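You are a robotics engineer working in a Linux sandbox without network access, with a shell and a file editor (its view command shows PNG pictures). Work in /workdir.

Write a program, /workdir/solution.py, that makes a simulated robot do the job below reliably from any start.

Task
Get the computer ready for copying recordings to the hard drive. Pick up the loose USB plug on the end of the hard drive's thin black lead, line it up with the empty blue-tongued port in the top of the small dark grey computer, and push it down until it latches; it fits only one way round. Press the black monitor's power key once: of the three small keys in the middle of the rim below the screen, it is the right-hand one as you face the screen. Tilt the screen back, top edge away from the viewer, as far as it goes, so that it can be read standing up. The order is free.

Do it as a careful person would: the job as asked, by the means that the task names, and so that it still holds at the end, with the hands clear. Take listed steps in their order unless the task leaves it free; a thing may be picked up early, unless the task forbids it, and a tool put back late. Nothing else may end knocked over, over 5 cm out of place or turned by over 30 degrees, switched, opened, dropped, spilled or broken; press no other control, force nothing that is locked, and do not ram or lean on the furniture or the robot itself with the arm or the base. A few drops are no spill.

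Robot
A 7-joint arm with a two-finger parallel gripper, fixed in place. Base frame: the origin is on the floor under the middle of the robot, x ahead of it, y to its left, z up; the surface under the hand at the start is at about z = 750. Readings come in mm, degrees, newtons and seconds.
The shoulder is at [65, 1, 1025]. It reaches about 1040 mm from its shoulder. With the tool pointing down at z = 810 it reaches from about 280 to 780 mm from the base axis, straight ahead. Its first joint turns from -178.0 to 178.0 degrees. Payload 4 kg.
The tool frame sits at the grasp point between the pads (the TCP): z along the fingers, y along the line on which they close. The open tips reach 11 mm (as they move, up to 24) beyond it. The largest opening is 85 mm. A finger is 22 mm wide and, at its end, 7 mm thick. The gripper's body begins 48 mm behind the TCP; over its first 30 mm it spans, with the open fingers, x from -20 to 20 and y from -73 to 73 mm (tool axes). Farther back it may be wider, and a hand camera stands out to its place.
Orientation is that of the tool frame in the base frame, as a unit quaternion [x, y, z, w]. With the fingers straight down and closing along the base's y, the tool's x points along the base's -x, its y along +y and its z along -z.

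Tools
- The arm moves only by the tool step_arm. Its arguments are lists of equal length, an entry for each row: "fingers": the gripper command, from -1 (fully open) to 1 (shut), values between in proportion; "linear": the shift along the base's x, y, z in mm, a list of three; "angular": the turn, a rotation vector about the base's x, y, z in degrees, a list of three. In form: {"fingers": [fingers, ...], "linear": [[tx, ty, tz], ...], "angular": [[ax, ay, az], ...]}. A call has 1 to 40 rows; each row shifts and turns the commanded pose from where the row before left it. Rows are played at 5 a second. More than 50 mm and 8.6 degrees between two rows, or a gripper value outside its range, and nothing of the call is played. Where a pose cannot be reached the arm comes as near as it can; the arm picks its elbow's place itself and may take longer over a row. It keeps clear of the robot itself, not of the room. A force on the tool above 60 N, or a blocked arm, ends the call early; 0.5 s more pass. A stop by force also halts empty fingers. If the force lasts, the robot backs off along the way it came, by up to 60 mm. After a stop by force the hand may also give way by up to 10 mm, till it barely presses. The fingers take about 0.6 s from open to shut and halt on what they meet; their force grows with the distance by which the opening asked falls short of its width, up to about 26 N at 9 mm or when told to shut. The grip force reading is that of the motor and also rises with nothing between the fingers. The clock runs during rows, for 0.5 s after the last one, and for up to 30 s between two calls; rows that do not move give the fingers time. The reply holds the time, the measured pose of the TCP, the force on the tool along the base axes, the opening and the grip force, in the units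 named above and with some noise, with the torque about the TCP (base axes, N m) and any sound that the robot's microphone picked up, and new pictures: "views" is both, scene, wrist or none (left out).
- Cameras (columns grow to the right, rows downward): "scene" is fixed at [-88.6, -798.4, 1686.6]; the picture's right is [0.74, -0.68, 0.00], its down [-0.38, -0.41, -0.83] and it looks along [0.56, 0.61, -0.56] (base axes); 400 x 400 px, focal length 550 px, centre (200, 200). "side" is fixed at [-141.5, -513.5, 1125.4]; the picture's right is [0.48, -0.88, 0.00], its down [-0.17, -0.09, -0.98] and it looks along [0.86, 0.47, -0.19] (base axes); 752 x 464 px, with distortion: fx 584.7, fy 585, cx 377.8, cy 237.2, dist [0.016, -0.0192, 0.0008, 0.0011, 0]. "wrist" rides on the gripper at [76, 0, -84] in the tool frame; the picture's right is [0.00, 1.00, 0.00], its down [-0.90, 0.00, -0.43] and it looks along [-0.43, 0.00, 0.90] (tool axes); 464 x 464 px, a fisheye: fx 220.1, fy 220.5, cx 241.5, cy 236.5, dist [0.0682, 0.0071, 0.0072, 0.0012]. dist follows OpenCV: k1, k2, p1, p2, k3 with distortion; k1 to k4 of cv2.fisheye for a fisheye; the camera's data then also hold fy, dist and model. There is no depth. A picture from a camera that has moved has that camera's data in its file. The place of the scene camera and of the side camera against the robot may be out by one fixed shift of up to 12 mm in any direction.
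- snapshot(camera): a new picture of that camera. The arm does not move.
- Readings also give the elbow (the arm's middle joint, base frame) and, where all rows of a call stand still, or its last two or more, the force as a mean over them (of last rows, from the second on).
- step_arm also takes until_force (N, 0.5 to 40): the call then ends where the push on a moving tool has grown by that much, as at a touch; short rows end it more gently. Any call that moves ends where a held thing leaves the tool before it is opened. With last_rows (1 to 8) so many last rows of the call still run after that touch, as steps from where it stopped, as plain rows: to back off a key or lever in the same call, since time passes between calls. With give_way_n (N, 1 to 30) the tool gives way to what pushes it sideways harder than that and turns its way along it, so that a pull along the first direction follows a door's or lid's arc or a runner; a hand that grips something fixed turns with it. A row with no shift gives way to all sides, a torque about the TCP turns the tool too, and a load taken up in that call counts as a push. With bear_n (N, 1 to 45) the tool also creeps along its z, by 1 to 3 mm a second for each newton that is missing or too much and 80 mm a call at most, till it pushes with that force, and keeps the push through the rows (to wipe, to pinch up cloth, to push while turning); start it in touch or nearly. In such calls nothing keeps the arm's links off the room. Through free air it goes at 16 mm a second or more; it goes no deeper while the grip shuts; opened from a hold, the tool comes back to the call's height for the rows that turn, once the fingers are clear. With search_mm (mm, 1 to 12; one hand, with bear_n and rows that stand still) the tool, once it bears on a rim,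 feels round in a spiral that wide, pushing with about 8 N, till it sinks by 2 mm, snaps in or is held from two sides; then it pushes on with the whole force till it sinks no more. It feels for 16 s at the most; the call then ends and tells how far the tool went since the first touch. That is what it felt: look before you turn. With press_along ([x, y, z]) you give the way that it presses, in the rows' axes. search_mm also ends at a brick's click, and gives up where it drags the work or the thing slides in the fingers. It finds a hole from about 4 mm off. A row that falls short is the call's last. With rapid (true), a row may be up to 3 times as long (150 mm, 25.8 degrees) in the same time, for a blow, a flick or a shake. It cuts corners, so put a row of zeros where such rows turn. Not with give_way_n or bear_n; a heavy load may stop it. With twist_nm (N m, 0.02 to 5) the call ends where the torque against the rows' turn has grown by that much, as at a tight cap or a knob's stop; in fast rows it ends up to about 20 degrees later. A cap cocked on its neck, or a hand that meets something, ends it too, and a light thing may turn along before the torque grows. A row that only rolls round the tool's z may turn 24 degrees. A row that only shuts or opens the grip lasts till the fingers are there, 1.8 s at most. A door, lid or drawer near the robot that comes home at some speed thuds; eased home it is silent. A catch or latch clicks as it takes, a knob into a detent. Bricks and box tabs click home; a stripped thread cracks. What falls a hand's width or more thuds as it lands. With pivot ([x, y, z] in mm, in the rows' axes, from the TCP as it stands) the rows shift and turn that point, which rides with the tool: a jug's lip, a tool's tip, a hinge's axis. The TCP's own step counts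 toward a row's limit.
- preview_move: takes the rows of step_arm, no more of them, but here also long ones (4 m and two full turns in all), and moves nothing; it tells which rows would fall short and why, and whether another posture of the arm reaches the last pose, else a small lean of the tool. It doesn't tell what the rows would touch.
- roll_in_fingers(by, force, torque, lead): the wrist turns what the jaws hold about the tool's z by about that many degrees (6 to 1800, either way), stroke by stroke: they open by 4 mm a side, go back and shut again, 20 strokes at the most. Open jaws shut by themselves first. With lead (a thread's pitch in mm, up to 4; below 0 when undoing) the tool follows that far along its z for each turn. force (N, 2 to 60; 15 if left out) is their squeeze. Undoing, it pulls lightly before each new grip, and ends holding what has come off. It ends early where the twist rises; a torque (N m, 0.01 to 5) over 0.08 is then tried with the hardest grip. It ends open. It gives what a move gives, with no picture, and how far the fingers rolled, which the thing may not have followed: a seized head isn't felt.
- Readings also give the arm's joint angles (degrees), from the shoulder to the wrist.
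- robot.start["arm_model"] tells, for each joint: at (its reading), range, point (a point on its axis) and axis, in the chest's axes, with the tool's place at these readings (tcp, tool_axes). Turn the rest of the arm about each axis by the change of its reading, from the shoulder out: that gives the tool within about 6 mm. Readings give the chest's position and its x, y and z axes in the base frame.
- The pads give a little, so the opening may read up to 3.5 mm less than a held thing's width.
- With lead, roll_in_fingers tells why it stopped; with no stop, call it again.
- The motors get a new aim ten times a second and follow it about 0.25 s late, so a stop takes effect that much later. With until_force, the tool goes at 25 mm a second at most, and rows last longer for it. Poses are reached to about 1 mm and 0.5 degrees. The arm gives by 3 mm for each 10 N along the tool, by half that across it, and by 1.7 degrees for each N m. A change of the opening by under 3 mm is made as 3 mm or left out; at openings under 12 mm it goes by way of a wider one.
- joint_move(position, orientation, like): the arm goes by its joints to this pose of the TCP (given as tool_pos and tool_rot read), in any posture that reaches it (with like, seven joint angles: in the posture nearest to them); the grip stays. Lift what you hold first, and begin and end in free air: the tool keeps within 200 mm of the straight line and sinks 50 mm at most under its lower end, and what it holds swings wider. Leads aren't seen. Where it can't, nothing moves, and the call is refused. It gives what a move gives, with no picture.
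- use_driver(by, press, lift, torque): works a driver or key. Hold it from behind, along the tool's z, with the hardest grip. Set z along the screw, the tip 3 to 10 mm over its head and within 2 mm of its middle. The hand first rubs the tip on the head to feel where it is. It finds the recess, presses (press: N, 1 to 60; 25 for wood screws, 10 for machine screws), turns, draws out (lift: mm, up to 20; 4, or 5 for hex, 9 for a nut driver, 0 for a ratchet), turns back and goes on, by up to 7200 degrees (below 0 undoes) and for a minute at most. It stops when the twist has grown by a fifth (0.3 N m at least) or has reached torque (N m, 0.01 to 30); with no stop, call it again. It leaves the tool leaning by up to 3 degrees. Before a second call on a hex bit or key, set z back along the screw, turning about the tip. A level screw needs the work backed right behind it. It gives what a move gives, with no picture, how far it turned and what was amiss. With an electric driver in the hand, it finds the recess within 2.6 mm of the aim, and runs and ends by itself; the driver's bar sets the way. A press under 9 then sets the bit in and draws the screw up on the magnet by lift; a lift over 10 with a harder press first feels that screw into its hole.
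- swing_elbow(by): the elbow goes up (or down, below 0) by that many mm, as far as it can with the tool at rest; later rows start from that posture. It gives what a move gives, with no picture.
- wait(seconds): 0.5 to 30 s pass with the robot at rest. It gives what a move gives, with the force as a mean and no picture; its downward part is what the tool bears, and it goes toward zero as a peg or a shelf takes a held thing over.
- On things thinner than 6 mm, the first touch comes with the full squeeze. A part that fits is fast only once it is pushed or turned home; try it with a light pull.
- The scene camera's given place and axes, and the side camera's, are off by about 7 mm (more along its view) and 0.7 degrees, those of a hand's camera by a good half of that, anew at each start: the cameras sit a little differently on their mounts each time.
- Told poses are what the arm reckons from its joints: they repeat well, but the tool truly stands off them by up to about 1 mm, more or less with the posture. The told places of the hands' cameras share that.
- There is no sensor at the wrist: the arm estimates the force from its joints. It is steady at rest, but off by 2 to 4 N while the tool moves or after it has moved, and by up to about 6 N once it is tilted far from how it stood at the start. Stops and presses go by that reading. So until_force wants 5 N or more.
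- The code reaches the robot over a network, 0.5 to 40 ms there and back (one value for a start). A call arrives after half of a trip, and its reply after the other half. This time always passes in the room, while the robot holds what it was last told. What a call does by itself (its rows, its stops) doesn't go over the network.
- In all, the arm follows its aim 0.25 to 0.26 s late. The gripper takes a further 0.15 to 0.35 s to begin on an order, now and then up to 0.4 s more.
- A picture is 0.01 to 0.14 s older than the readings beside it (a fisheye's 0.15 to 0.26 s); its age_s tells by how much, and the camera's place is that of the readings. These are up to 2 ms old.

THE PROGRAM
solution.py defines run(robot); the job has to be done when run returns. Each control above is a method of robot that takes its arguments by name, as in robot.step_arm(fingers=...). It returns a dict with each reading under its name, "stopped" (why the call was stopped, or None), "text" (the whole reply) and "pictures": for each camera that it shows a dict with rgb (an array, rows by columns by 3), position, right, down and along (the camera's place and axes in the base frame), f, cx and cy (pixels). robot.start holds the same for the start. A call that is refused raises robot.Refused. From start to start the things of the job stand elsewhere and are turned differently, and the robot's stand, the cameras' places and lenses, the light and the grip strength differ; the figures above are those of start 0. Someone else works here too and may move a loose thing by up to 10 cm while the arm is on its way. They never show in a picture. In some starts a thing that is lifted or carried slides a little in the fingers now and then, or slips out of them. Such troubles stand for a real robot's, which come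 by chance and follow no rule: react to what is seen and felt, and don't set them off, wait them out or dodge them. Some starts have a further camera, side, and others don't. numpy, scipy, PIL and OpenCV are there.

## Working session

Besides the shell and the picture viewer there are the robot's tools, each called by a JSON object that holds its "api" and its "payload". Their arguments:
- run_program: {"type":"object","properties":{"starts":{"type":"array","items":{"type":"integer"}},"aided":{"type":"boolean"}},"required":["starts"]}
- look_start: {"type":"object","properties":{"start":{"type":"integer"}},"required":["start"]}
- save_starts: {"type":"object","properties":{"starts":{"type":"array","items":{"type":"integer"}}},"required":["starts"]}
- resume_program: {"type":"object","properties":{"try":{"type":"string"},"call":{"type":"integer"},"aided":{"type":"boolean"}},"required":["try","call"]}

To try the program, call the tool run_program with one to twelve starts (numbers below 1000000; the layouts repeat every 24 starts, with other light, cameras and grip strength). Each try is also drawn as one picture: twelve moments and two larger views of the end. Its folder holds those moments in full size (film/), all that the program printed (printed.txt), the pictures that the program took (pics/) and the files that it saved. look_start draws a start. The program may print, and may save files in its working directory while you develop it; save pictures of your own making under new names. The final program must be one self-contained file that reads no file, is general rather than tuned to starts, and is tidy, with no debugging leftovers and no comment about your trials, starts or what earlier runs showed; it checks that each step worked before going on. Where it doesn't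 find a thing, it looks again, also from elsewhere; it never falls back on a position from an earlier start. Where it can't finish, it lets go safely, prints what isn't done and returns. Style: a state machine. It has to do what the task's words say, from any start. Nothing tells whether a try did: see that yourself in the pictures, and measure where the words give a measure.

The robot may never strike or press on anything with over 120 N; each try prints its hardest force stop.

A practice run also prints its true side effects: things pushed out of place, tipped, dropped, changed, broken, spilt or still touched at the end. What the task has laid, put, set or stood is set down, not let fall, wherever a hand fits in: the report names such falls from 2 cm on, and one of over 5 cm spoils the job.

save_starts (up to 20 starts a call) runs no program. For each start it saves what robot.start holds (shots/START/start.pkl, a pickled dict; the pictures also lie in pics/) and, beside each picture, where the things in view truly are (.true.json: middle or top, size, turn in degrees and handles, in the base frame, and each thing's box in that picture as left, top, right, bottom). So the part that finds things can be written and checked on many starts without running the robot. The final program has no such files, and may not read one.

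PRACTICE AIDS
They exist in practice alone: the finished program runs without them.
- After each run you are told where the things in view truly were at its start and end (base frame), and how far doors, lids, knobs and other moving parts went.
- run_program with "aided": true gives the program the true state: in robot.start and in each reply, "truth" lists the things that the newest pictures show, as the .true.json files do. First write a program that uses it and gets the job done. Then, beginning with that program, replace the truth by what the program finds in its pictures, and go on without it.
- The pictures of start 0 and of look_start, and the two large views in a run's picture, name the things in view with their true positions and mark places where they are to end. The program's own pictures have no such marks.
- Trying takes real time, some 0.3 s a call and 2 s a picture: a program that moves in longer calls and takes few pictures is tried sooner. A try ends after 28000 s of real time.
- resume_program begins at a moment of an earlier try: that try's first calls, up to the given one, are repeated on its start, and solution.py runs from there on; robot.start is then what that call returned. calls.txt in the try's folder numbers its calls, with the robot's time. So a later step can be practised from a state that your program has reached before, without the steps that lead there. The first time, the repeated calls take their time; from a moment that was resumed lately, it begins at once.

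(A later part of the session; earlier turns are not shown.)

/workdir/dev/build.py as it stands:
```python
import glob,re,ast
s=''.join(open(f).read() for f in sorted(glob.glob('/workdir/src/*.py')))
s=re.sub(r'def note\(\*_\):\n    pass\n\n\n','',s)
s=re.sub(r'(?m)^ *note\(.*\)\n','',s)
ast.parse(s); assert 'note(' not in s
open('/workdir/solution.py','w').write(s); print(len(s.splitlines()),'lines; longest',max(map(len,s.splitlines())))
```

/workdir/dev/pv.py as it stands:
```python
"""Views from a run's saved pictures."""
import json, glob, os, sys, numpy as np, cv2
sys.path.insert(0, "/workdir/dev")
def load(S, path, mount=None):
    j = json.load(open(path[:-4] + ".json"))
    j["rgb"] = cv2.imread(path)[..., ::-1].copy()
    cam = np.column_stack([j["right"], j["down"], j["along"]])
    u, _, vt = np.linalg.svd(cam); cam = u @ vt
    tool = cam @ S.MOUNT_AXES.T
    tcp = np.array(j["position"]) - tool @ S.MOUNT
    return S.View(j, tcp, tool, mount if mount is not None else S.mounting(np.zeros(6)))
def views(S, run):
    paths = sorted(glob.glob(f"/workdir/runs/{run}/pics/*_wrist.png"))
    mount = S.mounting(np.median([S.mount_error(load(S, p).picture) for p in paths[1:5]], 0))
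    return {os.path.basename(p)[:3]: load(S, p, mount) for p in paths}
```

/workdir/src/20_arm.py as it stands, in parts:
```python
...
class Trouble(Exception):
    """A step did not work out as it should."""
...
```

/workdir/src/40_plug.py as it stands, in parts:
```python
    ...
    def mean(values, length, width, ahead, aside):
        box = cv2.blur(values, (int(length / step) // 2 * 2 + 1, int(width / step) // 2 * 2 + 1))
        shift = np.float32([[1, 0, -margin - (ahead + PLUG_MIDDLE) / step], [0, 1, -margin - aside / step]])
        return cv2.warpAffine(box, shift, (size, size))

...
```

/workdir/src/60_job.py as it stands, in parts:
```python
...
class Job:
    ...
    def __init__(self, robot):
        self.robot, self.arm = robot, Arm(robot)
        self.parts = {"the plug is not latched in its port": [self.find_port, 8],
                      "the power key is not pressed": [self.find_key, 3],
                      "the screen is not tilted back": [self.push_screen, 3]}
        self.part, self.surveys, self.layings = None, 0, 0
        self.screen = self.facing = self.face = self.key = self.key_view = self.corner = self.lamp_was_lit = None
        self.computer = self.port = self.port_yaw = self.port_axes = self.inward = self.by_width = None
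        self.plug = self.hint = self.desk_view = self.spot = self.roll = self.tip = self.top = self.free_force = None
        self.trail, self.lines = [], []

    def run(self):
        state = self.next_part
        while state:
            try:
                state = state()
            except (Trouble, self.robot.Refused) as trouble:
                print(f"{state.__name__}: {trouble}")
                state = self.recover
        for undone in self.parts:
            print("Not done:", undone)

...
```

```bash
cd /workdir
python3 - <<'E'
import pickle, numpy as np
R = pickle.load(open("/workdir/dev/cands.pkl","rb"))
rows=[]
for run, out in sorted(R.items()):
    best=[max(cs,key=lambda x:x[0]) for n,pos,cs in out]
    rows.append((best[0][0], run, " ".join(f"{b[0]:.2f}({b[4]:.2f})" for b in best)))
for r in sorted(rows)[:14]: print(r[1], r[2])
E
grep -n "Trouble(\"the \(monitor is not\|computer\|port does\|plug is not\)" src/60_job.py; grep -n "score" src/60_job.py; grep -n "class Unreachable" -B4 -A4 src/20_arm.py; cat dev/wrap.py | head -70
```

```text
103_start48245 1.17(0.02) 1.32(0.06) 1.19(0.27) 0.35(-0.08) 1.38(0.08) 1.12(-0.00) 1.11(0.01) 0.97(0.13) 1.54(-0.00) 1.16(-0.01)
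061_start237 1.28(0.03) 1.37(0.06) 1.53(0.24) 0.89(0.06) 1.46(0.05) 1.38(0.01) 1.12(0.16) 1.67(0.00)
071_start282 1.29(0.05) 1.25(0.04) 1.23(-0.08) 0.32(-0.03) 1.33(0.02) 1.25(0.04) 1.04(0.23) 1.39(0.04)
071_start252 1.33(0.02) 1.50(0.07) 1.29(-0.09) 0.45(-0.18) 1.60(0.05) 1.45(0.02) 1.20(0.11) 1.60(0.04)
061_start230 1.33(0.04) 1.53(0.06) 1.29(0.27) 0.76(0.08) 1.55(0.07) 1.39(0.01) 1.34(0.17) 1.60(0.02)
084_start301 1.40(0.06) 1.34(0.06) 1.20(0.35) 0.29(-0.04) 1.53(0.05) 1.32(0.02) 1.15(0.11) 1.52(0.03)
085_start319 1.42(0.04) 1.58(0.05) 1.51(0.25) 0.33(-0.04) 1.68(0.06) 1.65(0.01) 1.38(0.16) 1.88(0.03)
094_start24501 1.42(0.03) 1.55(0.05) 1.56(0.23) 0.18(0.03) 1.67(0.04) 1.69(-0.00) 1.28(0.19) 1.79(0.01)
085_start312 1.44(0.04) 1.65(0.04) 1.49(0.28) 0.12(-0.03) 1.68(0.06) 1.82(0.02) 1.58(0.23) 2.00(0.03)
085_start324 1.47(0.02) 1.67(0.05) 1.29(0.37) 0.49(-0.17) 1.83(0.04) 1.58(0.01) 1.03(0.10) 1.67(0.00)
085_start334 1.49(0.04) 1.74(0.03) 0.24(-0.02) 1.89(0.04) 1.76(0.01) 1.08(0.07) 1.99(0.01)
071_start255 1.52(0.04) 1.69(0.03) 1.35(-0.06) 0.37(-0.04) 1.74(0.06) 1.72(0.01) 1.34(0.11) 1.84(0.05)
071_start263 1.53(0.02) 1.80(0.04) 0.29(-0.13) 1.95(0.04) 1.65(-0.01) 0.88(-0.21) 1.93(0.01)
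094_start24450 1.54(0.03) 1.48(0.06) 1.36(0.37) 0.42(-0.11) 1.55(0.03) 1.45(0.01) 0.84(-0.16) 1.68(0.04)
129:            raise Trouble("the monitor is not in sight")
159:            raise Trouble("the computer is not in sight")
164:            raise Trouble("the computer's top is not where it was seen")
175:            raise Trouble("the port does not show from close by")
201:        raise Trouble("the plug is not in sight")
230:            raise Trouble("the plug is not where it was seen")
404:            raise Trouble("the computer is not where it was")
114:        score, place, yaw = find_top(views, middle + COMPUTER_TOP * UP, reach, COMPUTER_SIZE, np.arange(0, 180, 3))
115:        if score > 0.38:
126:        score, place, yaw = find_top(views, place, 12, MONITOR_SIZE, yaw + np.arange(-2, 2.1, 0.25), 1.5)
127:        if score < 0.33:
161:        score, port, yaw = self.fit_port(arm.look(), (self.port_yaw, self.port_yaw + 180), 50)
162:        if score < 0.65:
172:        score, port, _ = find_port(arm.look(), port, [yaw], 8, PORT_MARKS, 0.25)
174:        if score < 0.8:
195:                    score, plug = find_plug(view, place, 100 if place is self.computer else 190, ruled_out)
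196:                    if score < 1.15:
206:            score, self.plug = find_plug(self.look_at(guess.place, 220 * UP, 280 * UP), guess.place, 25)
207:            if not 1.2 < score < 1.7:
208:                return score > 1.2
210:            score = max(score, find_plug(view, self.plug.place, 10)[0])
213:            return has_label and not self.plug.flat or (has_label or is_new) and score > 1.45
227:        score, self.plug = find_plug(self.arm.look(), before.place, reach)
229:        if score < 1.15:
401:        score, port, _ = self.fit_port(arm.look(), [self.port_yaw], 50)
402:        if score < 0.25 or np.linalg.norm(port - self.port) > 12:
5-class Trouble(Exception):
6-    """A step did not work out as it should."""
7-
8-
9:class Unreachable(Trouble):
10-    """There is no free way to a pose; the arm has not moved."""
11-
12-
13-# The hand camera's nominal mount, and four holes in the open fingers' links (tool frame).
"""Dev wrapper: runs the job with logging."""
import sys,traceback; sys.path.insert(0,'/workdir/dev')
from har import *
import core
np.set_printoptions(precision=1,suppress=True,linewidth=200)
DRIVE=[]
def fmt(x):
    if isinstance(x,core.Plug): return f'{x.place} {x.yaw:.0f} {"flat" if x.flat else "edge"}'
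    return round(float(x),2) if isinstance(x,(float,np.floating)) else x
def devrun(robot,prepare=None):
    spy=Spy(robot); cur=['?']; J=[None]
    core.note=lambda *a: LOG('  #',*map(fmt,a))
    look=core.Arm.look
    def look2(a):
        v=keep(look(a),cur[0],spy); t={x['name']:x for x in a.reply.get('truth',[])}.get('hard drive plug')
        if t: LOG('  # plug',t['centre'],t['foot_top_z'],'in tool',a.axes.T@(t['centre']-a.position),'tilt',t.get('tilt'))
        d={x['name']:x for x in a.reply.get('truth',[])}.get('external hard drive')
        if d: DRIVE.append(d); LOG('  # drive',d['centre'],d['yaw'])
        return v
    core.Arm.look=look2
    for name in 'find_plug find_port find_top label_shows find_lamp plug_stands'.split():
        def w(f,name=name):
            def g(*a,**k):
                r=f(*a,**k); LOG('  #',name,*(map(fmt,r) if isinstance(r,tuple) else [fmt(r)])); return r
            return g
        setattr(core,name,w(getattr(core,name)))
    job=core.Job(spy); state=prepare(job) if prepare else job.next_part
    try:
        while state:
            cur[0]=state.__name__; LOG('==',cur[0],'call',spy.n)
            with open('states.pkl','ab') as f: pickle.dump((spy.n,cur[0],snap(job)),f)
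            try: state=state()
            except (core.Trouble,robot.Refused) as e:
                LOG('!!',cur[0],e); print(cur[0],str(e)[:80]); state=job.recover
        LOG('END',list(job.parts)); print('END',list(job.parts))
        if DRIVE and not job.parts:
            cur[0]='end'
            try: job.arm.travel(*job.overview()); job.arm.look(); LOG('DRIVE',DRIVE[0],DRIVE[-1])
            except Exception as e: LOG('no drive look',e)
    except Exception: LOG('CRASH',traceback.format_exc()); print('CRASH')
def snap(job):
    d={k:v for k,v in vars(job).items() if k not in('robot','arm','parts','desk_view') and not callable(v)}
    d={k:(('Plug',)+tuple(v) if isinstance(v,core.Plug) else v) for k,v in d.items()}
    d['_parts']={k:v[1] for k,v in job.parts.items()}; a=job.arm
    d['_arm']=dict(mount=a.mount,fingers=a.fingers,aim=a.aim); d['_obs']={k:vars(b) for k,b in a.planner.obstacles.items()}
    return d
def resumer(run,call,*also):
    def prepare(job):
        with open(f'/workdir/runs/{run}/states.pkl','rb') as f:
            found=None
            while True:
                try: n,name,d=pickle.load(f)
                except EOFError: break
                if n==call: found=name,d
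        name,d=found
        job.arm.planner=core.Planner(pickle.load(open(f'/workdir/shots/{int(run.split("start")[1])%24}/start.pkl','rb'))) if 'arm_model' not in job.robot.start else job.arm.planner
        for k in list(job.parts):
            if k in d['_parts']: job.parts[k][1]=d['_parts'][k]
            else: del job.parts[k]
        vars(job.arm).update(d['_arm'])
        for k,b in d['_obs'].items(): o=core.Box.__new__(core.Box); vars(o).update(b); job.arm.planner.obstacles[k]=o
        vars(job).update({k:(core.Plug(*v[1:]) if isinstance(v,tuple) and isinstance(v[0],str) else v) for k,v in d.items() if k[0]!='_'})
        if 'edge' in d: job.corner=d['edge']
        job.desk_view=next((v for r in (run,*also) for v in views(r) if v.tag=='choose_spot'),None)
        return getattr(job,name,None)
    return prepare

def inject_drops(job,plan):
    """plan: list of (state name, n-th carry in it, share of the way); each is used once, in order."""
    plan=list(plan); carry=job.carry; a=job.arm
```

{"api": "save_starts", "payload": {"starts": [70001,70002,70003,70004,70005,70006,70007,70008,70009,70010,70011,70012,70013,70014,70015,70016,70017,70018,70019,70020]}}

```text
shots/70001: start.pkl, pics/000_scene.true.json, pics/000_wrist.true.json, pics/000_side.true.json
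shots/70002: start.pkl, pics/000_scene.true.json, pics/000_wrist.true.json, pics/000_side.true.json
shots/70003: start.pkl, pics/000_scene.true.json, pics/000_wrist.true.json, pics/000_side.true.json
shots/70004: start.pkl, pics/000_scene.true.json, pics/000_wrist.true.json, pics/000_side.true.json
shots/70005: start.pkl, pics/000_scene.true.json, pics/000_wrist.true.json, pics/000_side.true.json
shots/70006: start.pkl, pics/000_scene.true.json, pics/000_wrist.true.json, pics/000_side.true.json
shots/70007: start.pkl, pics/000_scene.true.json, pics/000_wrist.true.json, pics/000_side.true.json
shots/70008: start.pkl, pics/000_scene.true.json, pics/000_wrist.true.json, pics/000_side.true.json
shots/70009: start.pkl, pics/000_scene.true.json, pics/000_wrist.true.json, pics/000_side.true.json
shots/70010: start.pkl, pics/000_scene.true.json, pics/000_wrist.true.json, pics/000_side.true.json
shots/70011: start.pkl, pics/000_scene.true.json, pics/000_wrist.true.json, pics/000_side.true.json
shots/70012: start.pkl, pics/000_scene.true.json, pics/000_wrist.true.json, pics/000_side.true.json
shots/70013: start.pkl, pics/000_scene.true.json, pics/000_wrist.true.json, pics/000_side.true.json
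shots/70014: start.pkl, pics/000_scene.true.json, pics/000_wrist.true.json, pics/000_side.true.json
shots/70015: start.pkl, pics/000_scene.true.json, pics/000_wrist.true.json, pics/000_side.true.json
shots/70016: start.pkl, pics/000_scene.true.json, pics/000_wrist.true.json, pics/000_side.true.json
shots/70017: start.pkl, pics/000_scene.true.json, pics/000_wrist.true.json, pics/000_side.true.json
shots/70018: start.pkl, pics/000_scene.true.json, pics/000_wrist.true.json, pics/000_side.true.json
shots/70019: start.pkl, pics/000_scene.true.json, pics/000_wrist.true.json, pics/000_side.true.json
shots/70020: start.pkl, pics/000_scene.true.json, pics/000_wrist.true.json, pics/000_side.true.json
```

```bash
cd /workdir && python3 - <<'E'
p='src/20_arm.py'; s=open(p).read()
s=s.replace('''    """There is no free way to a pose; the arm has not moved."""
''','''    """There is no free way to a pose; the arm has not moved."""


class Unseen(Trouble):
    """A thing does not show clearly enough."""
''')
open(p,'w').write(s)
p='src/60_job.py'; s=open(p).read()
def rep(a,b):
    global s
    assert s.count(a)==1,(a,s.count(a)); s=s.replace(a,b)
rep('''        self.trail, self.lines = [], []

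''','''        self.trail, self.lines = [], []
        self.strictness = 1.0       # a soft or grainy camera lowers every match, so less is asked after each miss

''')
rep('''                print(f"{state.__name__}: {trouble}")
''','''                print(f"{state.__name__}: {trouble}")
                if isinstance(trouble, Unseen):
                    self.strictness = max(self.strictness - 0.1, 0.8)
''')
for m in ("the monitor is not in sight","the computer is not in sight","the computer's top is not where it was seen","the port does not show from close by","the plug is not in sight","the plug is not where it was seen"):
    rep(f'Trouble("{m}")',f'Unseen("{m}")')
rep("if score > 0.38:","if score > 0.38 * self.strictness:")
rep("if score < 0.33:","if score < 0.33 * self.strictness:")
rep("if score < 0.65:","if score < 0.65 * self.strictness:")
rep("if score < 0.8:","if score < 0.8 * self.strictness:")
rep("                    if score < 1.15:","                    if score < 1.15 * self.strictness:")
rep("        if score < 1.15:\n","        if score < 1.15 * self.strictness:\n")
rep('''            if not 1.2 < score < 1.7:
''','''            if not 1.2 * self.strictness < score < 1.7:
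''')
rep("return score > 1.2\n","return score >= 1.7\n")
rep("and score > 1.45\n","and score > 1.45 * self.strictness\n")
open(p,'w').write(s)
E
sed -n 200,218p src/60_job.py
cat > dev/soft.py <<'E'
"""Ranks saved starts by the hand camera's softness and grain, from the start picture."""
import sys, glob, pickle, os; sys.path.insert(0,"/workdir/dev")
import numpy as np, cv2
def feats(path):
    g=cv2.imread(path).astype(np.float32); y=g.mean(2)
    b=lambda s: cv2.GaussianBlur(y,(0,0),s)
    g1=np.hypot(*np.gradient(b(0.6))); g2=np.hypot(*np.gradient(b(2.0)))
    m=np.zeros(y.shape,bool); m[60:400,60:400]=1
    strong=m&(g1>np.percentile(g1[m],99))
    sharp=np.median(g1[strong]/(cv2.dilate(g2,np.ones((3,3)))[strong]))
    c=g[...,0]-g[...,2]; hp=(c-cv2.GaussianBlur(c,(0,0),1.5))[380:450,190:290]
    return np.log(sharp), hp.std()/1.3, np.log(np.median(y[m]))
R=pickle.load(open("/workdir/dev/cands.pkl","rb"))
X=np.array([(1,*feats(f"/workdir/runs/{r}/pics/000_wrist.png")) for r in R]); Y=np.array([max(c[0] for c in R[r][1][2]) for r in R])
w=np.linalg.lstsq(X,Y,rcond=None)[0]; print("w",w.round(2),"rms",np.std(X@w-Y).round(2),"of",Y.std().round(2))
print("known worst",[(list(R)[i][9:],round((X@w)[i],2),round(float(Y[i]),2)) for i in np.argsort(X@w)[:6]])
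out=sorted((round(float(np.r_[1,feats(p)]@w),2),int(p.split("/")[3])) for p in glob.glob("/workdir/shots/7????/pics/000_wrist.png"))
print(len(out),out[:10])
E
python3 dev/soft.py
```

```text
                        break
                    if self.confirm_plug(plug):
                        return self.choose_spot
                    ruled_out.append(plug.place)
        raise Unseen("the plug is not in sight")

    def confirm_plug(self, guess):
        """Whether a likeness of the plug is clear from closer by, has the label, or is new on the bare desk."""
        with contextlib.suppress(Unreachable):
            score, self.plug = find_plug(self.look_at(guess.place, 220 * UP, 280 * UP), guess.place, 25)
            if not 1.2 * self.strictness < score < 1.7:
                return score >= 1.7
            view = self.look_for_label(self.plug)
            score = max(score, find_plug(view, self.plug.place, 10)[0])
            is_new = self.desk_view is not None and clutter(self.desk_view, [self.plug.place], 25)[0] < 0.15
            has_label = label_shows(view, self.plug) > 0.1
            return has_label and not self.plug.flat or (has_label or is_new) and score > 1.45 * self.strictness
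        return False

w [ 0.71  0.85 -0.55  0.22] rms 0.13 of 0.21
known worst [('230', np.float64(1.44), 1.53), ('237', np.float64(1.5), 1.37), ('282', np.float64(1.55), 1.25), ('215', np.float64(1.55), 1.98), ('301', np.float64(1.56), 1.34), ('48245', np.float64(1.57), 1.32)]
20 [(1.43, 70001), (1.62, 70020), (1.68, 70008), (1.79, 70015), (1.82, 70012), (1.82, 70016), (1.83, 70017), (1.84, 70003), (1.86, 70002), (1.9, 70006)]
```

{"api": "save_starts", "payload": {"starts": [70021,70022,70023,70024,70025,70026,70027,70028,70029,70030,70031,70032,70033,70034,70035,70036,70037,70038,70039,70040]}}

```text
shots/70021: start.pkl, pics/000_scene.true.json, pics/000_wrist.true.json, pics/000_side.true.json
shots/70022: start.pkl, pics/000_scene.true.json, pics/000_wrist.true.json, pics/000_side.true.json
shots/70023: start.pkl, pics/000_scene.true.json, pics/000_wrist.true.json, pics/000_side.true.json
shots/70024: start.pkl, pics/000_scene.true.json, pics/000_wrist.true.json, pics/000_side.true.json
shots/70025: start.pkl, pics/000_scene.true.json, pics/000_wrist.true.json, pics/000_side.true.json
shots/70026: start.pkl, pics/000_scene.true.json, pics/000_wrist.true.json, pics/000_side.true.json
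shots/70027: start.pkl, pics/000_scene.true.json, pics/000_wrist.true.json, pics/000_side.true.json
shots/70028: start.pkl, pics/000_scene.true.json, pics/000_wrist.true.json, pics/000_side.true.json
shots/70029: start.pkl, pics/000_scene.true.json, pics/000_wrist.true.json, pics/000_side.true.json
shots/70030: start.pkl, pics/000_scene.true.json, pics/000_wrist.true.json, pics/000_side.true.json
shots/70031: start.pkl, pics/000_scene.true.json, pics/000_wrist.true.json, pics/000_side.true.json
shots/70032: start.pkl, pics/000_scene.true.json, pics/000_wrist.true.json, pics/000_side.true.json
shots/70033: start.pkl, pics/000_scene.true.json, pics/000_wrist.true.json, pics/000_side.true.json
shots/70034: start.pkl, pics/000_scene.true.json, pics/000_wrist.true.json, pics/000_side.true.json
shots/70035: start.pkl, pics/000_scene.true.json, pics/000_wrist.true.json, pics/000_side.true.json
shots/70036: start.pkl, pics/000_scene.true.json, pics/000_wrist.true.json, pics/000_side.true.json
shots/70037: start.pkl, pics/000_scene.true.json, pics/000_wrist.true.json, pics/000_side.true.json
shots/70038: start.pkl, pics/000_scene.true.json, pics/000_wrist.true.json, pics/000_side.true.json
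shots/70039: start.pkl, pics/000_scene.true.json, pics/000_wrist.true.json, pics/000_side.true.json
shots/70040: start.pkl, pics/000_scene.true.json, pics/000_wrist.true.json, pics/000_side.true.json
```

{"api": "save_starts", "payload": {"starts": [70041,70042,70043,70044,70045,70046,70047,70048,70049,70050,70051,70052,70053,70054,70055,70056,70057,70058,70059,70060]}}

```text
shots/70041: start.pkl, pics/000_scene.true.json, pics/000_wrist.true.json, pics/000_side.true.json
shots/70042: start.pkl, pics/000_scene.true.json, pics/000_wrist.true.json, pics/000_side.true.json
shots/70043: start.pkl, pics/000_scene.true.json, pics/000_wrist.true.json, pics/000_side.true.json
shots/70044: start.pkl, pics/000_scene.true.json, pics/000_wrist.true.json, pics/000_side.true.json
shots/70045: start.pkl, pics/000_scene.true.json, pics/000_wrist.true.json, pics/000_side.true.json
shots/70046: start.pkl, pics/000_scene.true.json, pics/000_wrist.true.json, pics/000_side.true.json
shots/70047: start.pkl, pics/000_scene.true.json, pics/000_wrist.true.json, pics/000_side.true.json
shots/70048: start.pkl, pics/000_scene.true.json, pics/000_wrist.true.json, pics/000_side.true.json
shots/70049: start.pkl, pics/000_scene.true.json, pics/000_wrist.true.json, pics/000_side.true.json
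shots/70050: start.pkl, pics/000_scene.true.json, pics/000_wrist.true.json, pics/000_side.true.json
shots/70051: start.pkl, pics/000_scene.true.json, pics/000_wrist.true.json, pics/000_side.true.json
shots/70052: start.pkl, pics/000_scene.true.json, pics/000_wrist.true.json, pics/000_side.true.json
shots/70053: start.pkl, pics/000_scene.true.json, pics/000_wrist.true.json, pics/000_side.true.json
shots/70054: start.pkl, pics/000_scene.true.json, pics/000_wrist.true.json, pics/000_side.true.json
shots/70055: start.pkl, pics/000_scene.true.json, pics/000_wrist.true.json, pics/000_side.true.json
shots/70056: start.pkl, pics/000_scene.true.json, pics/000_wrist.true.json, pics/000_side.true.json
shots/70057: start.pkl, pics/000_scene.true.json, pics/000_wrist.true.json, pics/000_side.true.json
shots/70058: start.pkl, pics/000_scene.true.json, pics/000_wrist.true.json, pics/000_side.true.json
shots/70059: start.pkl, pics/000_scene.true.json, pics/000_wrist.true.json, pics/000_side.true.json
shots/70060: start.pkl, pics/000_scene.true.json, pics/000_wrist.true.json, pics/000_side.true.json
```

{"api": "save_starts", "payload": {"starts": [70061,70062,70063,70064,70065,70066,70067,70068,70069,70070,70071,70072,70073,70074,70075,70076,70077,70078,70079,70080]}}

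```text
shots/70061: start.pkl, pics/000_scene.true.json, pics/000_wrist.true.json, pics/000_side.true.json
shots/70062: start.pkl, pics/000_scene.true.json, pics/000_wrist.true.json, pics/000_side.true.json
shots/70063: start.pkl, pics/000_scene.true.json, pics/000_wrist.true.json, pics/000_side.true.json
shots/70064: start.pkl, pics/000_scene.true.json, pics/000_wrist.true.json, pics/000_side.true.json
shots/70065: start.pkl, pics/000_scene.true.json, pics/000_wrist.true.json, pics/000_side.true.json
shots/70066: start.pkl, pics/000_scene.true.json, pics/000_wrist.true.json, pics/000_side.true.json
shots/70067: start.pkl, pics/000_scene.true.json, pics/000_wrist.true.json, pics/000_side.true.json
shots/70068: start.pkl, pics/000_scene.true.json, pics/000_wrist.true.json, pics/000_side.true.json
shots/70069: start.pkl, pics/000_scene.true.json, pics/000_wrist.true.json, pics/000_side.true.json
shots/70070: start.pkl, pics/000_scene.true.json, pics/000_wrist.true.json, pics/000_side.true.json
shots/70071: start.pkl, pics/000_scene.true.json, pics/000_wrist.true.json, pics/000_side.true.json
shots/70072: start.pkl, pics/000_scene.true.json, pics/000_wrist.true.json, pics/000_side.true.json
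shots/70073: start.pkl, pics/000_scene.true.json, pics/000_wrist.true.json, pics/000_side.true.json
shots/70074: start.pkl, pics/000_scene.true.json, pics/000_wrist.true.json, pics/000_side.true.json
shots/70075: start.pkl, pics/000_scene.true.json, pics/000_wrist.true.json, pics/000_side.true.json
shots/70076: start.pkl, pics/000_scene.true.json, pics/000_wrist.true.json, pics/000_side.true.json
shots/70077: start.pkl, pics/000_scene.true.json, pics/000_wrist.true.json, pics/000_side.true.json
shots/70078: start.pkl, pics/000_scene.true.json, pics/000_wrist.true.json, pics/000_side.true.json
shots/70079: start.pkl, pics/000_scene.true.json, pics/000_wrist.true.json, pics/000_side.true.json
shots/70080: start.pkl, pics/000_scene.true.json, pics/000_wrist.true.json, pics/000_side.true.json
```

{"api": "save_starts", "payload": {"starts": [70081,70082,70083,70084,70085,70086,70087,70088,70089,70090,70091,70092,70093,70094,70095,70096,70097,70098,70099,70100]}}

```text
shots/70081: start.pkl, pics/000_scene.true.json, pics/000_wrist.true.json, pics/000_side.true.json
shots/70082: start.pkl, pics/000_scene.true.json, pics/000_wrist.true.json, pics/000_side.true.json
shots/70083: start.pkl, pics/000_scene.true.json, pics/000_wrist.true.json, pics/000_side.true.json
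shots/70084: start.pkl, pics/000_scene.true.json, pics/000_wrist.true.json, pics/000_side.true.json
shots/70085: start.pkl, pics/000_scene.true.json, pics/000_wrist.true.json, pics/000_side.true.json
shots/70086: start.pkl, pics/000_scene.true.json, pics/000_wrist.true.json, pics/000_side.true.json
shots/70087: start.pkl, pics/000_scene.true.json, pics/000_wrist.true.json, pics/000_side.true.json
shots/70088: start.pkl, pics/000_scene.true.json, pics/000_wrist.true.json, pics/000_side.true.json
shots/70089: start.pkl, pics/000_scene.true.json, pics/000_wrist.true.json, pics/000_side.true.json
shots/70090: start.pkl, pics/000_scene.true.json, pics/000_wrist.true.json, pics/000_side.true.json
shots/70091: start.pkl, pics/000_scene.true.json, pics/000_wrist.true.json, pics/000_side.true.json
shots/70092: start.pkl, pics/000_scene.true.json, pics/000_wrist.true.json, pics/000_side.true.json
shots/70093: start.pkl, pics/000_scene.true.json, pics/000_wrist.true.json, pics/000_side.true.json
shots/70094: start.pkl, pics/000_scene.true.json, pics/000_wrist.true.json, pics/000_side.true.json
shots/70095: start.pkl, pics/000_scene.true.json, pics/000_wrist.true.json, pics/000_side.true.json
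shots/70096: start.pkl, pics/000_scene.true.json, pics/000_wrist.true.json, pics/000_side.true.json
shots/70097: start.pkl, pics/000_scene.true.json, pics/000_wrist.true.json, pics/000_side.true.json
shots/70098: start.pkl, pics/000_scene.true.json, pics/000_wrist.true.json, pics/000_side.true.json
shots/70099: start.pkl, pics/000_scene.true.json, pics/000_wrist.true.json, pics/000_side.true.json
shots/70100: start.pkl, pics/000_scene.true.json, pics/000_wrist.true.json, pics/000_side.true.json
```

```bash
cd /workdir && python3 dev/soft.py | tail -1; cp dev/sol_dev.py solution.py; cat solution.py
```

```text
100 [(1.43, 70001), (1.47, 70061), (1.5, 70059), (1.56, 70044), (1.56, 70058), (1.57, 70087), (1.6, 70045), (1.6, 70079), (1.61, 70071), (1.62, 70020)]
import sys; sys.path.insert(0,'/workdir/dev')
from wrap import *
def run(robot): devrun(robot)
```

{"api": "run_program", "payload": {"starts": [70001,70061,70059,70044,70058,70087,48245], "aided": true}}

```text
start 70001: the program ran to its end; ended at 412 s after 241 calls; force stops 0; side effects: none; picture: runs/109_start70001/film.png
truly, at the start (base frame, mm): hard drive plug middle [442.0, -159.0, 757.0], turned 33.0 degrees; small computer middle [898.0, 94.0, 815.0], turned -74.0 degrees; monitor power key middle [621.0, -348.0, 820.0], slid to -0.0 (shut 0.0, open 1.0); monitor screen middle [636.0, -334.0, 962.0], turned to 0.0 degrees (shut -15.0, open 4.0); hard drive lead middle [540.0, -27.0, 753.0]; external hard drive middle [690.0, -25.0, 758.0], turned -90.0 degrees; spruce ukulele e string tuning peg middle [548.0, 339.0, 765.0], turned to 0.0 degrees (shut 0.0, open 360.0)
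truly, at the end (base frame, mm): hard drive plug middle [824.0, 99.0, 891.0], turned -75.0 degrees; small computer middle [897.0, 94.0, 815.0], turned -74.0 degrees; monitor power key middle [602.0, -360.0, 836.0], slid to -0.0 (shut 0.0, open 1.0); monitor screen middle [648.0, -328.0, 968.0], turned to -15.0 degrees (shut -15.0, open 4.0); computer power button middle [841.0, 34.0, 881.0], slid to -0.0 (shut 0.0, open 2.0); hard drive lead middle [730.0, 48.0, 827.0]; video plug middle [974.0, 41.0, 895.0], turned -74.0 degrees; external hard drive middle [690.0, -25.0, 758.0], turned -90.0 degrees; monitor video lead middle [788.0, -113.0, 786.0]; computer plug middle [1018.0, -60.0, 880.0], turned -90.0 degrees; capo lever middle [739.0, 265.0, 755.0], turned to 0.0 degrees (shut 0.0, open -24.0); ukulele capo middle [732.0, 292.0, 755.0], turned -90.0 degrees; monitor cord middle [759.0, -159.0, 763.0]; computer cord middle [1006.0, -4.0, 775.0]; monitor plug middle [1018.0, -180.0, 880.0], turned -90.0 degrees; spruce ukulele e string tuning peg middle [548.0, 339.0, 765.0], turned to 0.0 degrees (shut 0.0, open 360.0)
truly, parts that move: monitor power key slides from 0 (shut) to 1 (open) mm: -0 at the start, -0 to -0 on the way, -0 at the end; monitor screen turns from -15 (shut) to 4 (open) degrees: 0 at the start, -15 to 0.2 on the way, -15 at the end; spruce ukulele e string tuning peg turns from 0 (shut) to 360 (open) degrees: 0 at the start, 0 to 0 on the way, 0 at the end; spruce ukulele a string tuning peg turns from 0 (shut) to 360 (open) degrees: 0 at the start, 0 to 0 on the way, 0 at the end; capo lever turns from 0 (shut) to -24 (open) degrees: 0 at the start, 0 to 0 on the way, 0 at the end; computer power button slides from 0 (shut) to 2 (open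) mm: -0 at the start, -0 to -0 on the way, -0 at the end; spruce ukulele c string tuning peg turns from 0 (shut) to 360 (open) degrees: -0 at the start, -0 to -0 on the way, -0 at the end; tuner display turns from -150 (shut) to 150 (open) degrees: -0 at the start, -0 to -0 on the way, -0 at the end
END []

start 70061: the program ran to its end; ended at 298 s after 169 calls; force stops 0; side effects: none; picture: runs/109_start70061/film.png
truly, at the start (base frame, mm): hard drive plug middle [442.0, -209.0, 757.0], turned 33.0 degrees; small computer middle [851.0, 60.0, 815.0], turned 178.0 degrees; monitor power key middle [621.0, -398.0, 820.0], slid to -0.0 (shut 0.0, open 1.0); monitor screen middle [636.0, -384.0, 962.0], turned to 0.0 degrees (shut -15.0, open 4.0); hard drive lead middle [540.0, -77.0, 753.0]
truly, at the end (base frame, mm): hard drive plug middle [878.0, 129.0, 891.0], turned 178.0 degrees; small computer middle [851.0, 60.0, 815.0], turned 178.0 degrees; monitor power key middle [602.0, -410.0, 836.0], slid to -0.0 (shut 0.0, open 1.0); monitor screen middle [648.0, -377.0, 968.0], turned to -15.0 degrees (shut -15.0, open 4.0); video plug middle [778.0, 2.0, 895.0], turned 178.0 degrees; hard drive lead middle [750.0, 57.0, 847.0]; computer power button middle [811.0, 131.0, 881.0], slid to -0.0 (shut 0.0, open 2.0); external hard drive middle [694.0, -54.0, 758.0], turned -111.0 degrees; capo lever middle [739.0, 215.0, 755.0], turned to 0.0 degrees (shut 0.0, open -24.0); monitor video lead middle [732.0, -168.0, 789.0]; ukulele capo middle [732.0, 242.0, 755.0], turned -90.0 degrees; computer cord middle [911.0, -98.0, 787.0]; computer plug middle [1018.0, -110.0, 880.0], turned -90.0 degrees; monitor cord middle [759.0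, -209.0, 763.0]; spruce ukulele g string tuning peg middle [632.0, 323.0, 774.0], turned to -0.0 degrees (shut 0.0, open 360.0); spruce ukulele e string tuning peg middle [548.0, 289.0, 765.0], turned to 0.0 degrees (shut 0.0, open 360.0)
truly, parts that move: monitor power key slides from 0 (shut) to 1 (open) mm: -0 at the start, -0 to -0 on the way, -0 at the end; monitor screen turns from -15 (shut) to 4 (open) degrees: 0 at the start, -15 to 0.3 on the way, -15 at the end; computer power button slides from 0 (shut) to 2 (open) mm: -0 at the start, -0 to -0 on the way, -0 at the end; capo lever turns from 0 (shut) to -24 (open) degrees: 0 at the start, 0 to 0 on the way, 0 at the end; spruce ukulele c string tuning peg turns from 0 (shut) to 360 (open) degrees: -0 at the start, -0 to -0 on the way, -0 at the end; spruce ukulele g string tuning peg turns from 0 (shut) to 360 (open) degrees: -0 at the start, -0 to -0 on the way, -0 at the end; spruce ukulele e string tuning peg turns from 0 (shut) to 360 (open) degrees: 0 at the start, 0 to 0 on the way, 0 at the end; spruce ukulele a string tuning peg turns from 0 (shut) to 360 (open) degrees: 0 at the start, 0 to 0 on the way, 0 at the end
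END []

start 70059: the program ran to its end; ended at 323 s after 175 calls; force stops 0; side effects: none; picture: runs/109_start70059/film.png
truly, at the start (base frame, mm): hard drive plug middle [442.0, -159.0, 757.0], turned 33.0 degrees; small computer middle [881.0, 111.0, 815.0], turned -98.0 degrees; monitor screen middle [636.0, -334.0, 962.0], turned to 0.0 degrees (shut -15.0, open 4.0); hard drive lead middle [540.0, -27.0, 753.0]; external hard drive middle [690.0, -25.0, 758.0], turned -90.0 degrees; tuner display middle [516.0, -295.0, 800.0], turned to -0.0 degrees (shut -150.0, open 150.0); pliers handle middle [433.0, -278.0, 758.0], turned to -0.0 degrees (shut 0.0, open 62.0); clip tuner middle [513.0, -304.0, 774.0], turned -26.0 degrees
truly, at the end (base frame, mm): hard drive plug middle [815.0, 146.0, 891.0], turned -98.0 degrees; small computer middle [881.0, 111.0, 815.0], turned -98.0 degrees; monitor screen middle [648.0, -328.0, 968.0], turned to -15.0 degrees (shut -15.0, open 4.0); computer power button middle [806.0, 79.0, 881.0], slid to -0.0 (shut 0.0, open 2.0); hard drive lead middle [733.0, 109.0, 821.0]; video plug middle [931.0, 32.0, 895.0], turned -98.0 degrees; external hard drive middle [708.0, -3.0, 758.0], turned -115.0 degrees; monitor video lead middle [776.0, -114.0, 786.0]; capo lever middle [739.0, 265.0, 755.0], turned to 0.0 degrees (shut 0.0, open -24.0); ukulele capo middle [732.0, 292.0, 755.0], turned -90.0 degrees; computer plug middle [1018.0, -60.0, 880.0], turned -90.0 degrees; monitor cord middle [759.0, -159.0, 763.0]; computer cord middle [992.0, -24.0, 777.0]; monitor plug middle [1018.0, -180.0, 880.0], turned -90.0 degrees; spruce ukulele e string tuning peg middle [548.0, 339.0, 765.0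], turned to 0.0 degrees (shut 0.0, open 360.0); headphones middle [905.0, 300.0, 1377.0], turned -90.0 degrees
truly, parts that move: monitor screen turns from -15 (shut) to 4 (open) degrees: 0 at the start, -15 to 0.3 on the way, -15 at the end; tuner display turns from -150 (shut) to 150 (open) degrees: -0 at the start, -0 to -0 on the way, -0 at the end; pliers handle turns from 0 (shut) to 62 (open) degrees: -0 at the start, -0 to -0 on the way, -0 at the end; spruce ukulele e string tuning peg turns from 0 (shut) to 360 (open) degrees: 0 at the start, 0 to 0 on the way, 0 at the end; spruce ukulele a string tuning peg turns from 0 (shut) to 360 (open) degrees: 0 at the start, 0 to 0 on the way, 0 at the end; capo lever turns from 0 (shut) to -24 (open) degrees: 0 at the start, 0 to 0 on the way, 0 at the end; computer power button slides from 0 (shut) to 2 (open) mm: -0 at the start, -0 to -0 on the way, -0 at the end; mahogany ukulele c string tuning peg turns from 0 (shut) to 360 (open) degrees: -0 at the start, -0 to -0 on the way, -0 at the end
END []

start 70044: the program ran to its end; ended at 343 s after 179 calls; force stops 0; side effects: none; picture: runs/109_start70044/film.png
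truly, at the start (base frame, mm): hard drive plug middle [236.0, -460.0, 757.0], turned -12.0 degrees; small computer middle [670.0, -479.0, 815.0], turned -123.0 degrees; monitor screen middle [249.0, -721.0, 962.0], turned to 0.0 degrees (shut -15.0, open 4.0)
truly, at the end (base frame, mm): hard drive plug middle [624.0, -420.0, 891.0], turned -122.0 degrees; small computer middle [670.0, -479.0, 815.0], turned -123.0 degrees; monitor screen middle [262.0, -725.0, 968.0], turned to -15.0 degrees (shut -15.0, open 4.0); computer power button middle [588.0, -476.0, 881.0], slid to -0.0 (shut 0.0, open 2.0); hard drive lead middle [544.0, -426.0, 822.0]; video plug middle [682.0, -571.0, 895.0], turned -123.0 degrees; external hard drive middle [506.0, -541.0, 758.0], turned -135.0 degrees; capo lever middle [745.0, -371.0, 755.0], turned to 0.0 degrees (shut 0.0, open -24.0); ukulele capo middle [760.0, -347.0, 755.0], turned -134.0 degrees; spruce ukulele c string tuning peg middle [722.0, -243.0, 766.0], turned to -0.0 degrees (shut 0.0, open 360.0); monitor video lead middle [498.0, -642.0, 785.0]; spruce ukulele g string tuning peg middle [746.0, -218.0, 774.0], turned to -0.0 degrees (shut 0.0, open 360.0); monitor cord middle [459.0, -684.0, 763.0]; computer cord middle [729.0, -687.0, 793.0]; wax tin lid middle [898.0, -283.0, 768.0], turned -135.0 degrees; computer plug middle [713.0, -798.0, 880.0], turned -135.0 degrees
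truly, parts that move: monitor screen turns from -15 (shut) to 4 (open) degrees: 0 at the start, -15 to 0.4 on the way, -15 at the end; computer power button slides from 0 (shut) to 2 (open) mm: -0 at the start, -0 to -0 on the way, -0 at the end; spruce ukulele c string tuning peg turns from 0 (shut) to 360 (open) degrees: -0 at the start, -0 to -0 on the way, -0 at the end; spruce ukulele g string tuning peg turns from 0 (shut) to 360 (open) degrees: -0 at the start, -0 to -0 on the way, -0 at the end; capo lever turns from 0 (shut) to -24 (open) degrees: 0 at the start, 0 to 0 on the way, 0 at the end; spruce ukulele a string tuning peg turns from 0 (shut) to 360 (open) degrees: 0 at the start, 0 to 0 on the way, 0 at the end; tuner display turns from -150 (shut) to 150 (open) degrees: -0 at the start, -0 to -0 on the way, -0 at the end; pliers handle turns from 0 (shut) to 62 (open) degrees: -0 at the start, -0 to -0 on the way, -0 at the end
END []

start 70058: the program ran to its end; ended at 334 s after 182 calls; force stops 0; side effects: none; picture: runs/109_start70058/film.png
truly, at the start (base frame, mm): hard drive plug middle [442.0, -159.0, 757.0], turned 33.0 degrees; small computer middle [887.0, 132.0, 815.0], turned -98.0 degrees; monitor screen middle [636.0, -334.0, 962.0], turned to 0.0 degrees (shut -15.0, open 4.0); hard drive lead middle [540.0, -27.0, 753.0]
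truly, at the end (base frame, mm): hard drive plug middle [821.0, 166.0, 891.0], turned -97.0 degrees; small computer middle [887.0, 132.0, 815.0], turned -98.0 degrees; monitor screen middle [648.0, -327.0, 968.0], turned to -15.0 degrees (shut -15.0, open 4.0); computer power button middle [812.0, 100.0, 881.0], slid to -0.0 (shut 0.0, open 2.0); hard drive lead middle [744.0, 125.0, 819.0]; video plug middle [937.0, 53.0, 895.0], turned -98.0 degrees; external hard drive middle [715.0, 4.0, 758.0], turned -124.0 degrees; capo lever middle [739.0, 265.0, 755.0], turned to 0.0 degrees (shut 0.0, open -24.0); ukulele capo middle [732.0, 292.0, 755.0], turned -89.0 degrees; monitor video lead middle [778.0, -110.0, 786.0]; computer plug middle [1018.0, -60.0, 880.0], turned -90.0 degrees; computer cord middle [998.0, -10.0, 776.0]; monitor cord middle [759.0, -159.0, 763.0]; spruce ukulele e string tuning peg middle [548.0, 339.0, 765.0], turned to 0.0 degrees (shut 0.0, open 360.0); headphones middle [905.0, 300.0, 1377.0], turned -90.0 degrees; stubby screwdriver middle [925.0, 370.0, 766.0], turned -65.0 degrees
truly, parts that move: monitor screen turns from -15 (shut) to 4 (open) degrees: 0 at the start, -15 to 0.2 on the way, -15 at the end; computer power button slides from 0 (shut) to 2 (open) mm: -0 at the start, -0 to -0 on the way, -0 at the end; capo lever turns from 0 (shut) to -24 (open) degrees: 0 at the start, 0 to 0 on the way, 0 at the end; spruce ukulele e string tuning peg turns from 0 (shut) to 360 (open) degrees: 0 at the start, 0 to 0 on the way, 0 at the end; tuner display turns from -150 (shut) to 150 (open) degrees: -0 at the start, -0 to -0 on the way, -0 at the end; pliers handle turns from 0 (shut) to 62 (open) degrees: -0 at the start, -0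 to -0 on the way, -0 at the end; mahogany ukulele c string tuning peg turns from 0 (shut) to 360 (open) degrees: -0 at the start, -0 to -0 on the way, -0 at the end; mahogany ukulele g string tuning peg turns from 0 (shut) to 360 (open) degrees: -0 at the start, -0 to -0 on the way, -0 at the end
END []

start 70087: the program ran to its end; ended at 335 s after 181 calls; force stops 0; side effects: none; picture: runs/109_start70087/film.png
truly, at the start (base frame, mm): hard drive plug middle [442.0, -159.0, 757.0], turned 33.0 degrees; small computer middle [850.0, 46.0, 815.0], turned 180.0 degrees; monitor screen middle [636.0, -334.0, 962.0], turned to 0.0 degrees (shut -15.0, open 4.0); tuner display middle [516.0, -295.0, 800.0], turned to -0.0 degrees (shut -150.0, open 150.0); mahogany ukulele g string tuning peg middle [445.0, -349.0, 776.0], turned to -0.0 degrees (shut 0.0, open 360.0); side cutting pliers middle [352.0, -279.0, 757.0], turned -90.0 degrees; mahogany ukulele c string tuning peg middle [460.0, -318.0, 768.0], turned to -0.0 degrees (shut 0.0, open 360.0); pliers handle middle [433.0, -278.0, 758.0], turned to -0.0 degrees (shut 0.0, open 62.0); long white string offcut middle [314.0, -342.0, 754.0]; nail clipper lever middle [437.0, -393.0, 768.0], turned to -0.0 degrees (shut 0.0, open 28.0); clip tuner middle [513.0, -304.0, 774.0], turned -26.0 degrees; opened string packet middle [366.0, -414.0, 755.0], turned -52.0 degrees; nail clipper middle [436.0, -387.0, 756.0], turned -80.0 degrees; mahogany ukulele a string tuning peg middle [521.0, -386.0, 776.0], turned to -0.0 degrees (shut 0.0, open 360.0); thin old black string middle [337.0, -438.0, 757.0]; torn plain string sleeve middle [298.0, -419.0, 752.0], its own corners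 [[246.0, -384.0, 752.0], [258.0, -467.0, 752.0], [340.0, -471.0, 752.0], [343.0, -364.0, 752.0]], 100% lying open
truly, at the end (base frame, mm): hard drive plug middle [876.0, 115.0, 891.0], turned 179.0 degrees; small computer middle [850.0, 46.0, 815.0], turned 180.0 degrees; monitor screen middle [648.0, -328.0, 968.0], turned to -15.0 degrees (shut -15.0, open 4.0); video plug middle [779.0, -14.0, 895.0], turned 180.0 degrees; hard drive lead middle [749.0, 55.0, 849.0]; computer power button middle [808.0, 116.0, 881.0], slid to -0.0 (shut 0.0, open 2.0); external hard drive middle [693.0, -22.0, 758.0], turned -94.0 degrees; monitor video lead middle [758.0, -180.0, 790.0]; monitor cord middle [759.0, -159.0, 763.0]; computer cord middle [914.0, -81.0, 786.0]; computer plug middle [1018.0, -60.0, 880.0], turned -90.0 degrees; capo lever middle [739.0, 265.0, 755.0], turned to 0.0 degrees (shut 0.0, open -24.0); ukulele capo middle [732.0, 292.0, 755.0], turned -90.0 degrees; monitor plug middle [1018.0, -180.0, 880.0], turned -90.0 degrees; monitor middle [662.0, -320.0, 844.0], turned -59.0 degrees; spruce ukulele g string tuning peg middle [632.0, 373.0, 774.0], turned to -0.0 degrees (shut 0.0, open 360.0)
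truly, parts that move: monitor screen turns from -15 (shut) to 4 (open) degrees: 0 at the start, -15 to 0.4 on the way, -15 at the end; tuner display turns from -150 (shut) to 150 (open) degrees: -0 at the start, -0 to -0 on the way, -0 at the end; mahogany ukulele g string tuning peg turns from 0 (shut) to 360 (open) degrees: -0 at the start, -0 to -0 on the way, -0 at the end; mahogany ukulele c string tuning peg turns from 0 (shut) to 360 (open) degrees: -0 at the start, -0 to -0 on the way, -0 at the end; pliers handle turns from 0 (shut) to 62 (open) degrees: -0 at the start, -0 to -0 on the way, -0 at the end; nail clipper lever turns from 0 (shut) to 28 (open) degrees: -0 at the start, -0 to -0 on the way, -0 at the end; mahogany ukulele a string tuning peg turns from 0 (shut) to 360 (open) degrees: -0 at the start, -0 to -0 on the way, -0 at the end; computer power button slides from 0 (shut) to 2 (open) mm: -0 at the start, -0 to -0 on the way, -0 at the end
END []

start 48245: the program ran to its end; ended at 299 s after 171 calls; force stops 0; side effects: none; picture: runs/109_start48245/film.png
truly, at the start (base frame, mm): hard drive plug middle [442.0, -209.0, 757.0], turned 33.0 degrees; small computer middle [851.0, 60.0, 815.0], turned 178.0 degrees; monitor screen middle [636.0, -384.0, 962.0], turned to 0.0 degrees (shut -15.0, open 4.0); hard drive lead middle [540.0, -77.0, 753.0]; video plug middle [778.0, 2.0, 895.0], turned 178.0 degrees; tuner display middle [516.0, -345.0, 800.0], turned to -0.0 degrees (shut -150.0, open 150.0); external hard drive middle [690.0, -75.0, 758.0], turned -90.0 degrees; pliers handle middle [433.0, -328.0, 758.0], turned to -0.0 degrees (shut 0.0, open 62.0); monitor video lead middle [732.0, -169.0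, 789.0]; clip tuner middle [513.0, -354.0, 774.0], turned -26.0 degrees; side cutting pliers middle [352.0, -329.0, 757.0], turned -90.0 degrees; mahogany ukulele c string tuning peg middle [460.0, -368.0, 768.0], turned to -0.0 degrees (shut 0.0, open 360.0); tuner clip lever middle [510.0, -359.0, 761.0], turned to -3.3 degrees (shut -3.0, open 20.0)
truly, at the end (base frame, mm): hard drive plug middle [878.0, 129.0, 891.0], turned 180.0 degrees; small computer middle [851.0, 60.0, 815.0], turned 178.0 degrees; monitor screen middle [648.0, -378.0, 968.0], turned to -15.0 degrees (shut -15.0, open 4.0); video plug middle [778.0, 2.0, 895.0], turned 178.0 degrees; hard drive lead middle [749.0, 56.0, 847.0]; computer power button middle [811.0, 131.0, 881.0], slid to -0.0 (shut 0.0, open 2.0); external hard drive middle [695.0, -55.0, 758.0], turned -110.0 degrees; capo lever middle [739.0, 215.0, 755.0], turned to 0.0 degrees (shut 0.0, open -24.0); monitor video lead middle [732.0, -169.0, 789.0]; ukulele capo middle [732.0, 242.0, 755.0], turned -90.0 degrees; computer cord middle [911.0, -98.0, 787.0]; computer plug middle [1018.0, -110.0, 880.0], turned -90.0 degrees; monitor cord middle [759.0, -209.0, 763.0]; spruce ukulele a string tuning peg middle [548.0, 323.0, 774.0], turned to 0.0 degrees (shut 0.0, open 360.0); headphones middle [905.0, 250.0, 1377.0], turned -90.0 degrees; wax tin lid middle [785.0, 385.0, 768.0], turned -90.0 degrees
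truly, parts that move: monitor screen turns from -15 (shut) to 4 (open) degrees: 0 at the start, -15 to 0.3 on the way, -15 at the end; tuner display turns from -150 (shut) to 150 (open) degrees: -0 at the start, -0 to -0 on the way, -0 at the end; pliers handle turns from 0 (shut) to 62 (open) degrees: -0 at the start, -0 to -0 on the way, -0 at the end; mahogany ukulele c string tuning peg turns from 0 (shut) to 360 (open) degrees: -0 at the start, -0 to -0 on the way, -0 at the end; tuner clip lever turns from -3 (shut) to 20 (open) degrees: -3.3 at the start, -3.3 to -3.3 on the way, -3.3 at the end; spruce ukulele e string tuning peg turns from 0 (shut) to 360 (open) degrees: 0 at the start, 0 to 0 on the way, 0 at the end; spruce ukulele a string tuning peg turns from 0 (shut) to 360 (open) degrees: 0 at the start, 0 to 0 on the way, 0 at the end; computer power button slides from 0 (shut) to 2 (open) mm: -0 at the start, -0 to -0 on the way, -0 at the end
END []
```

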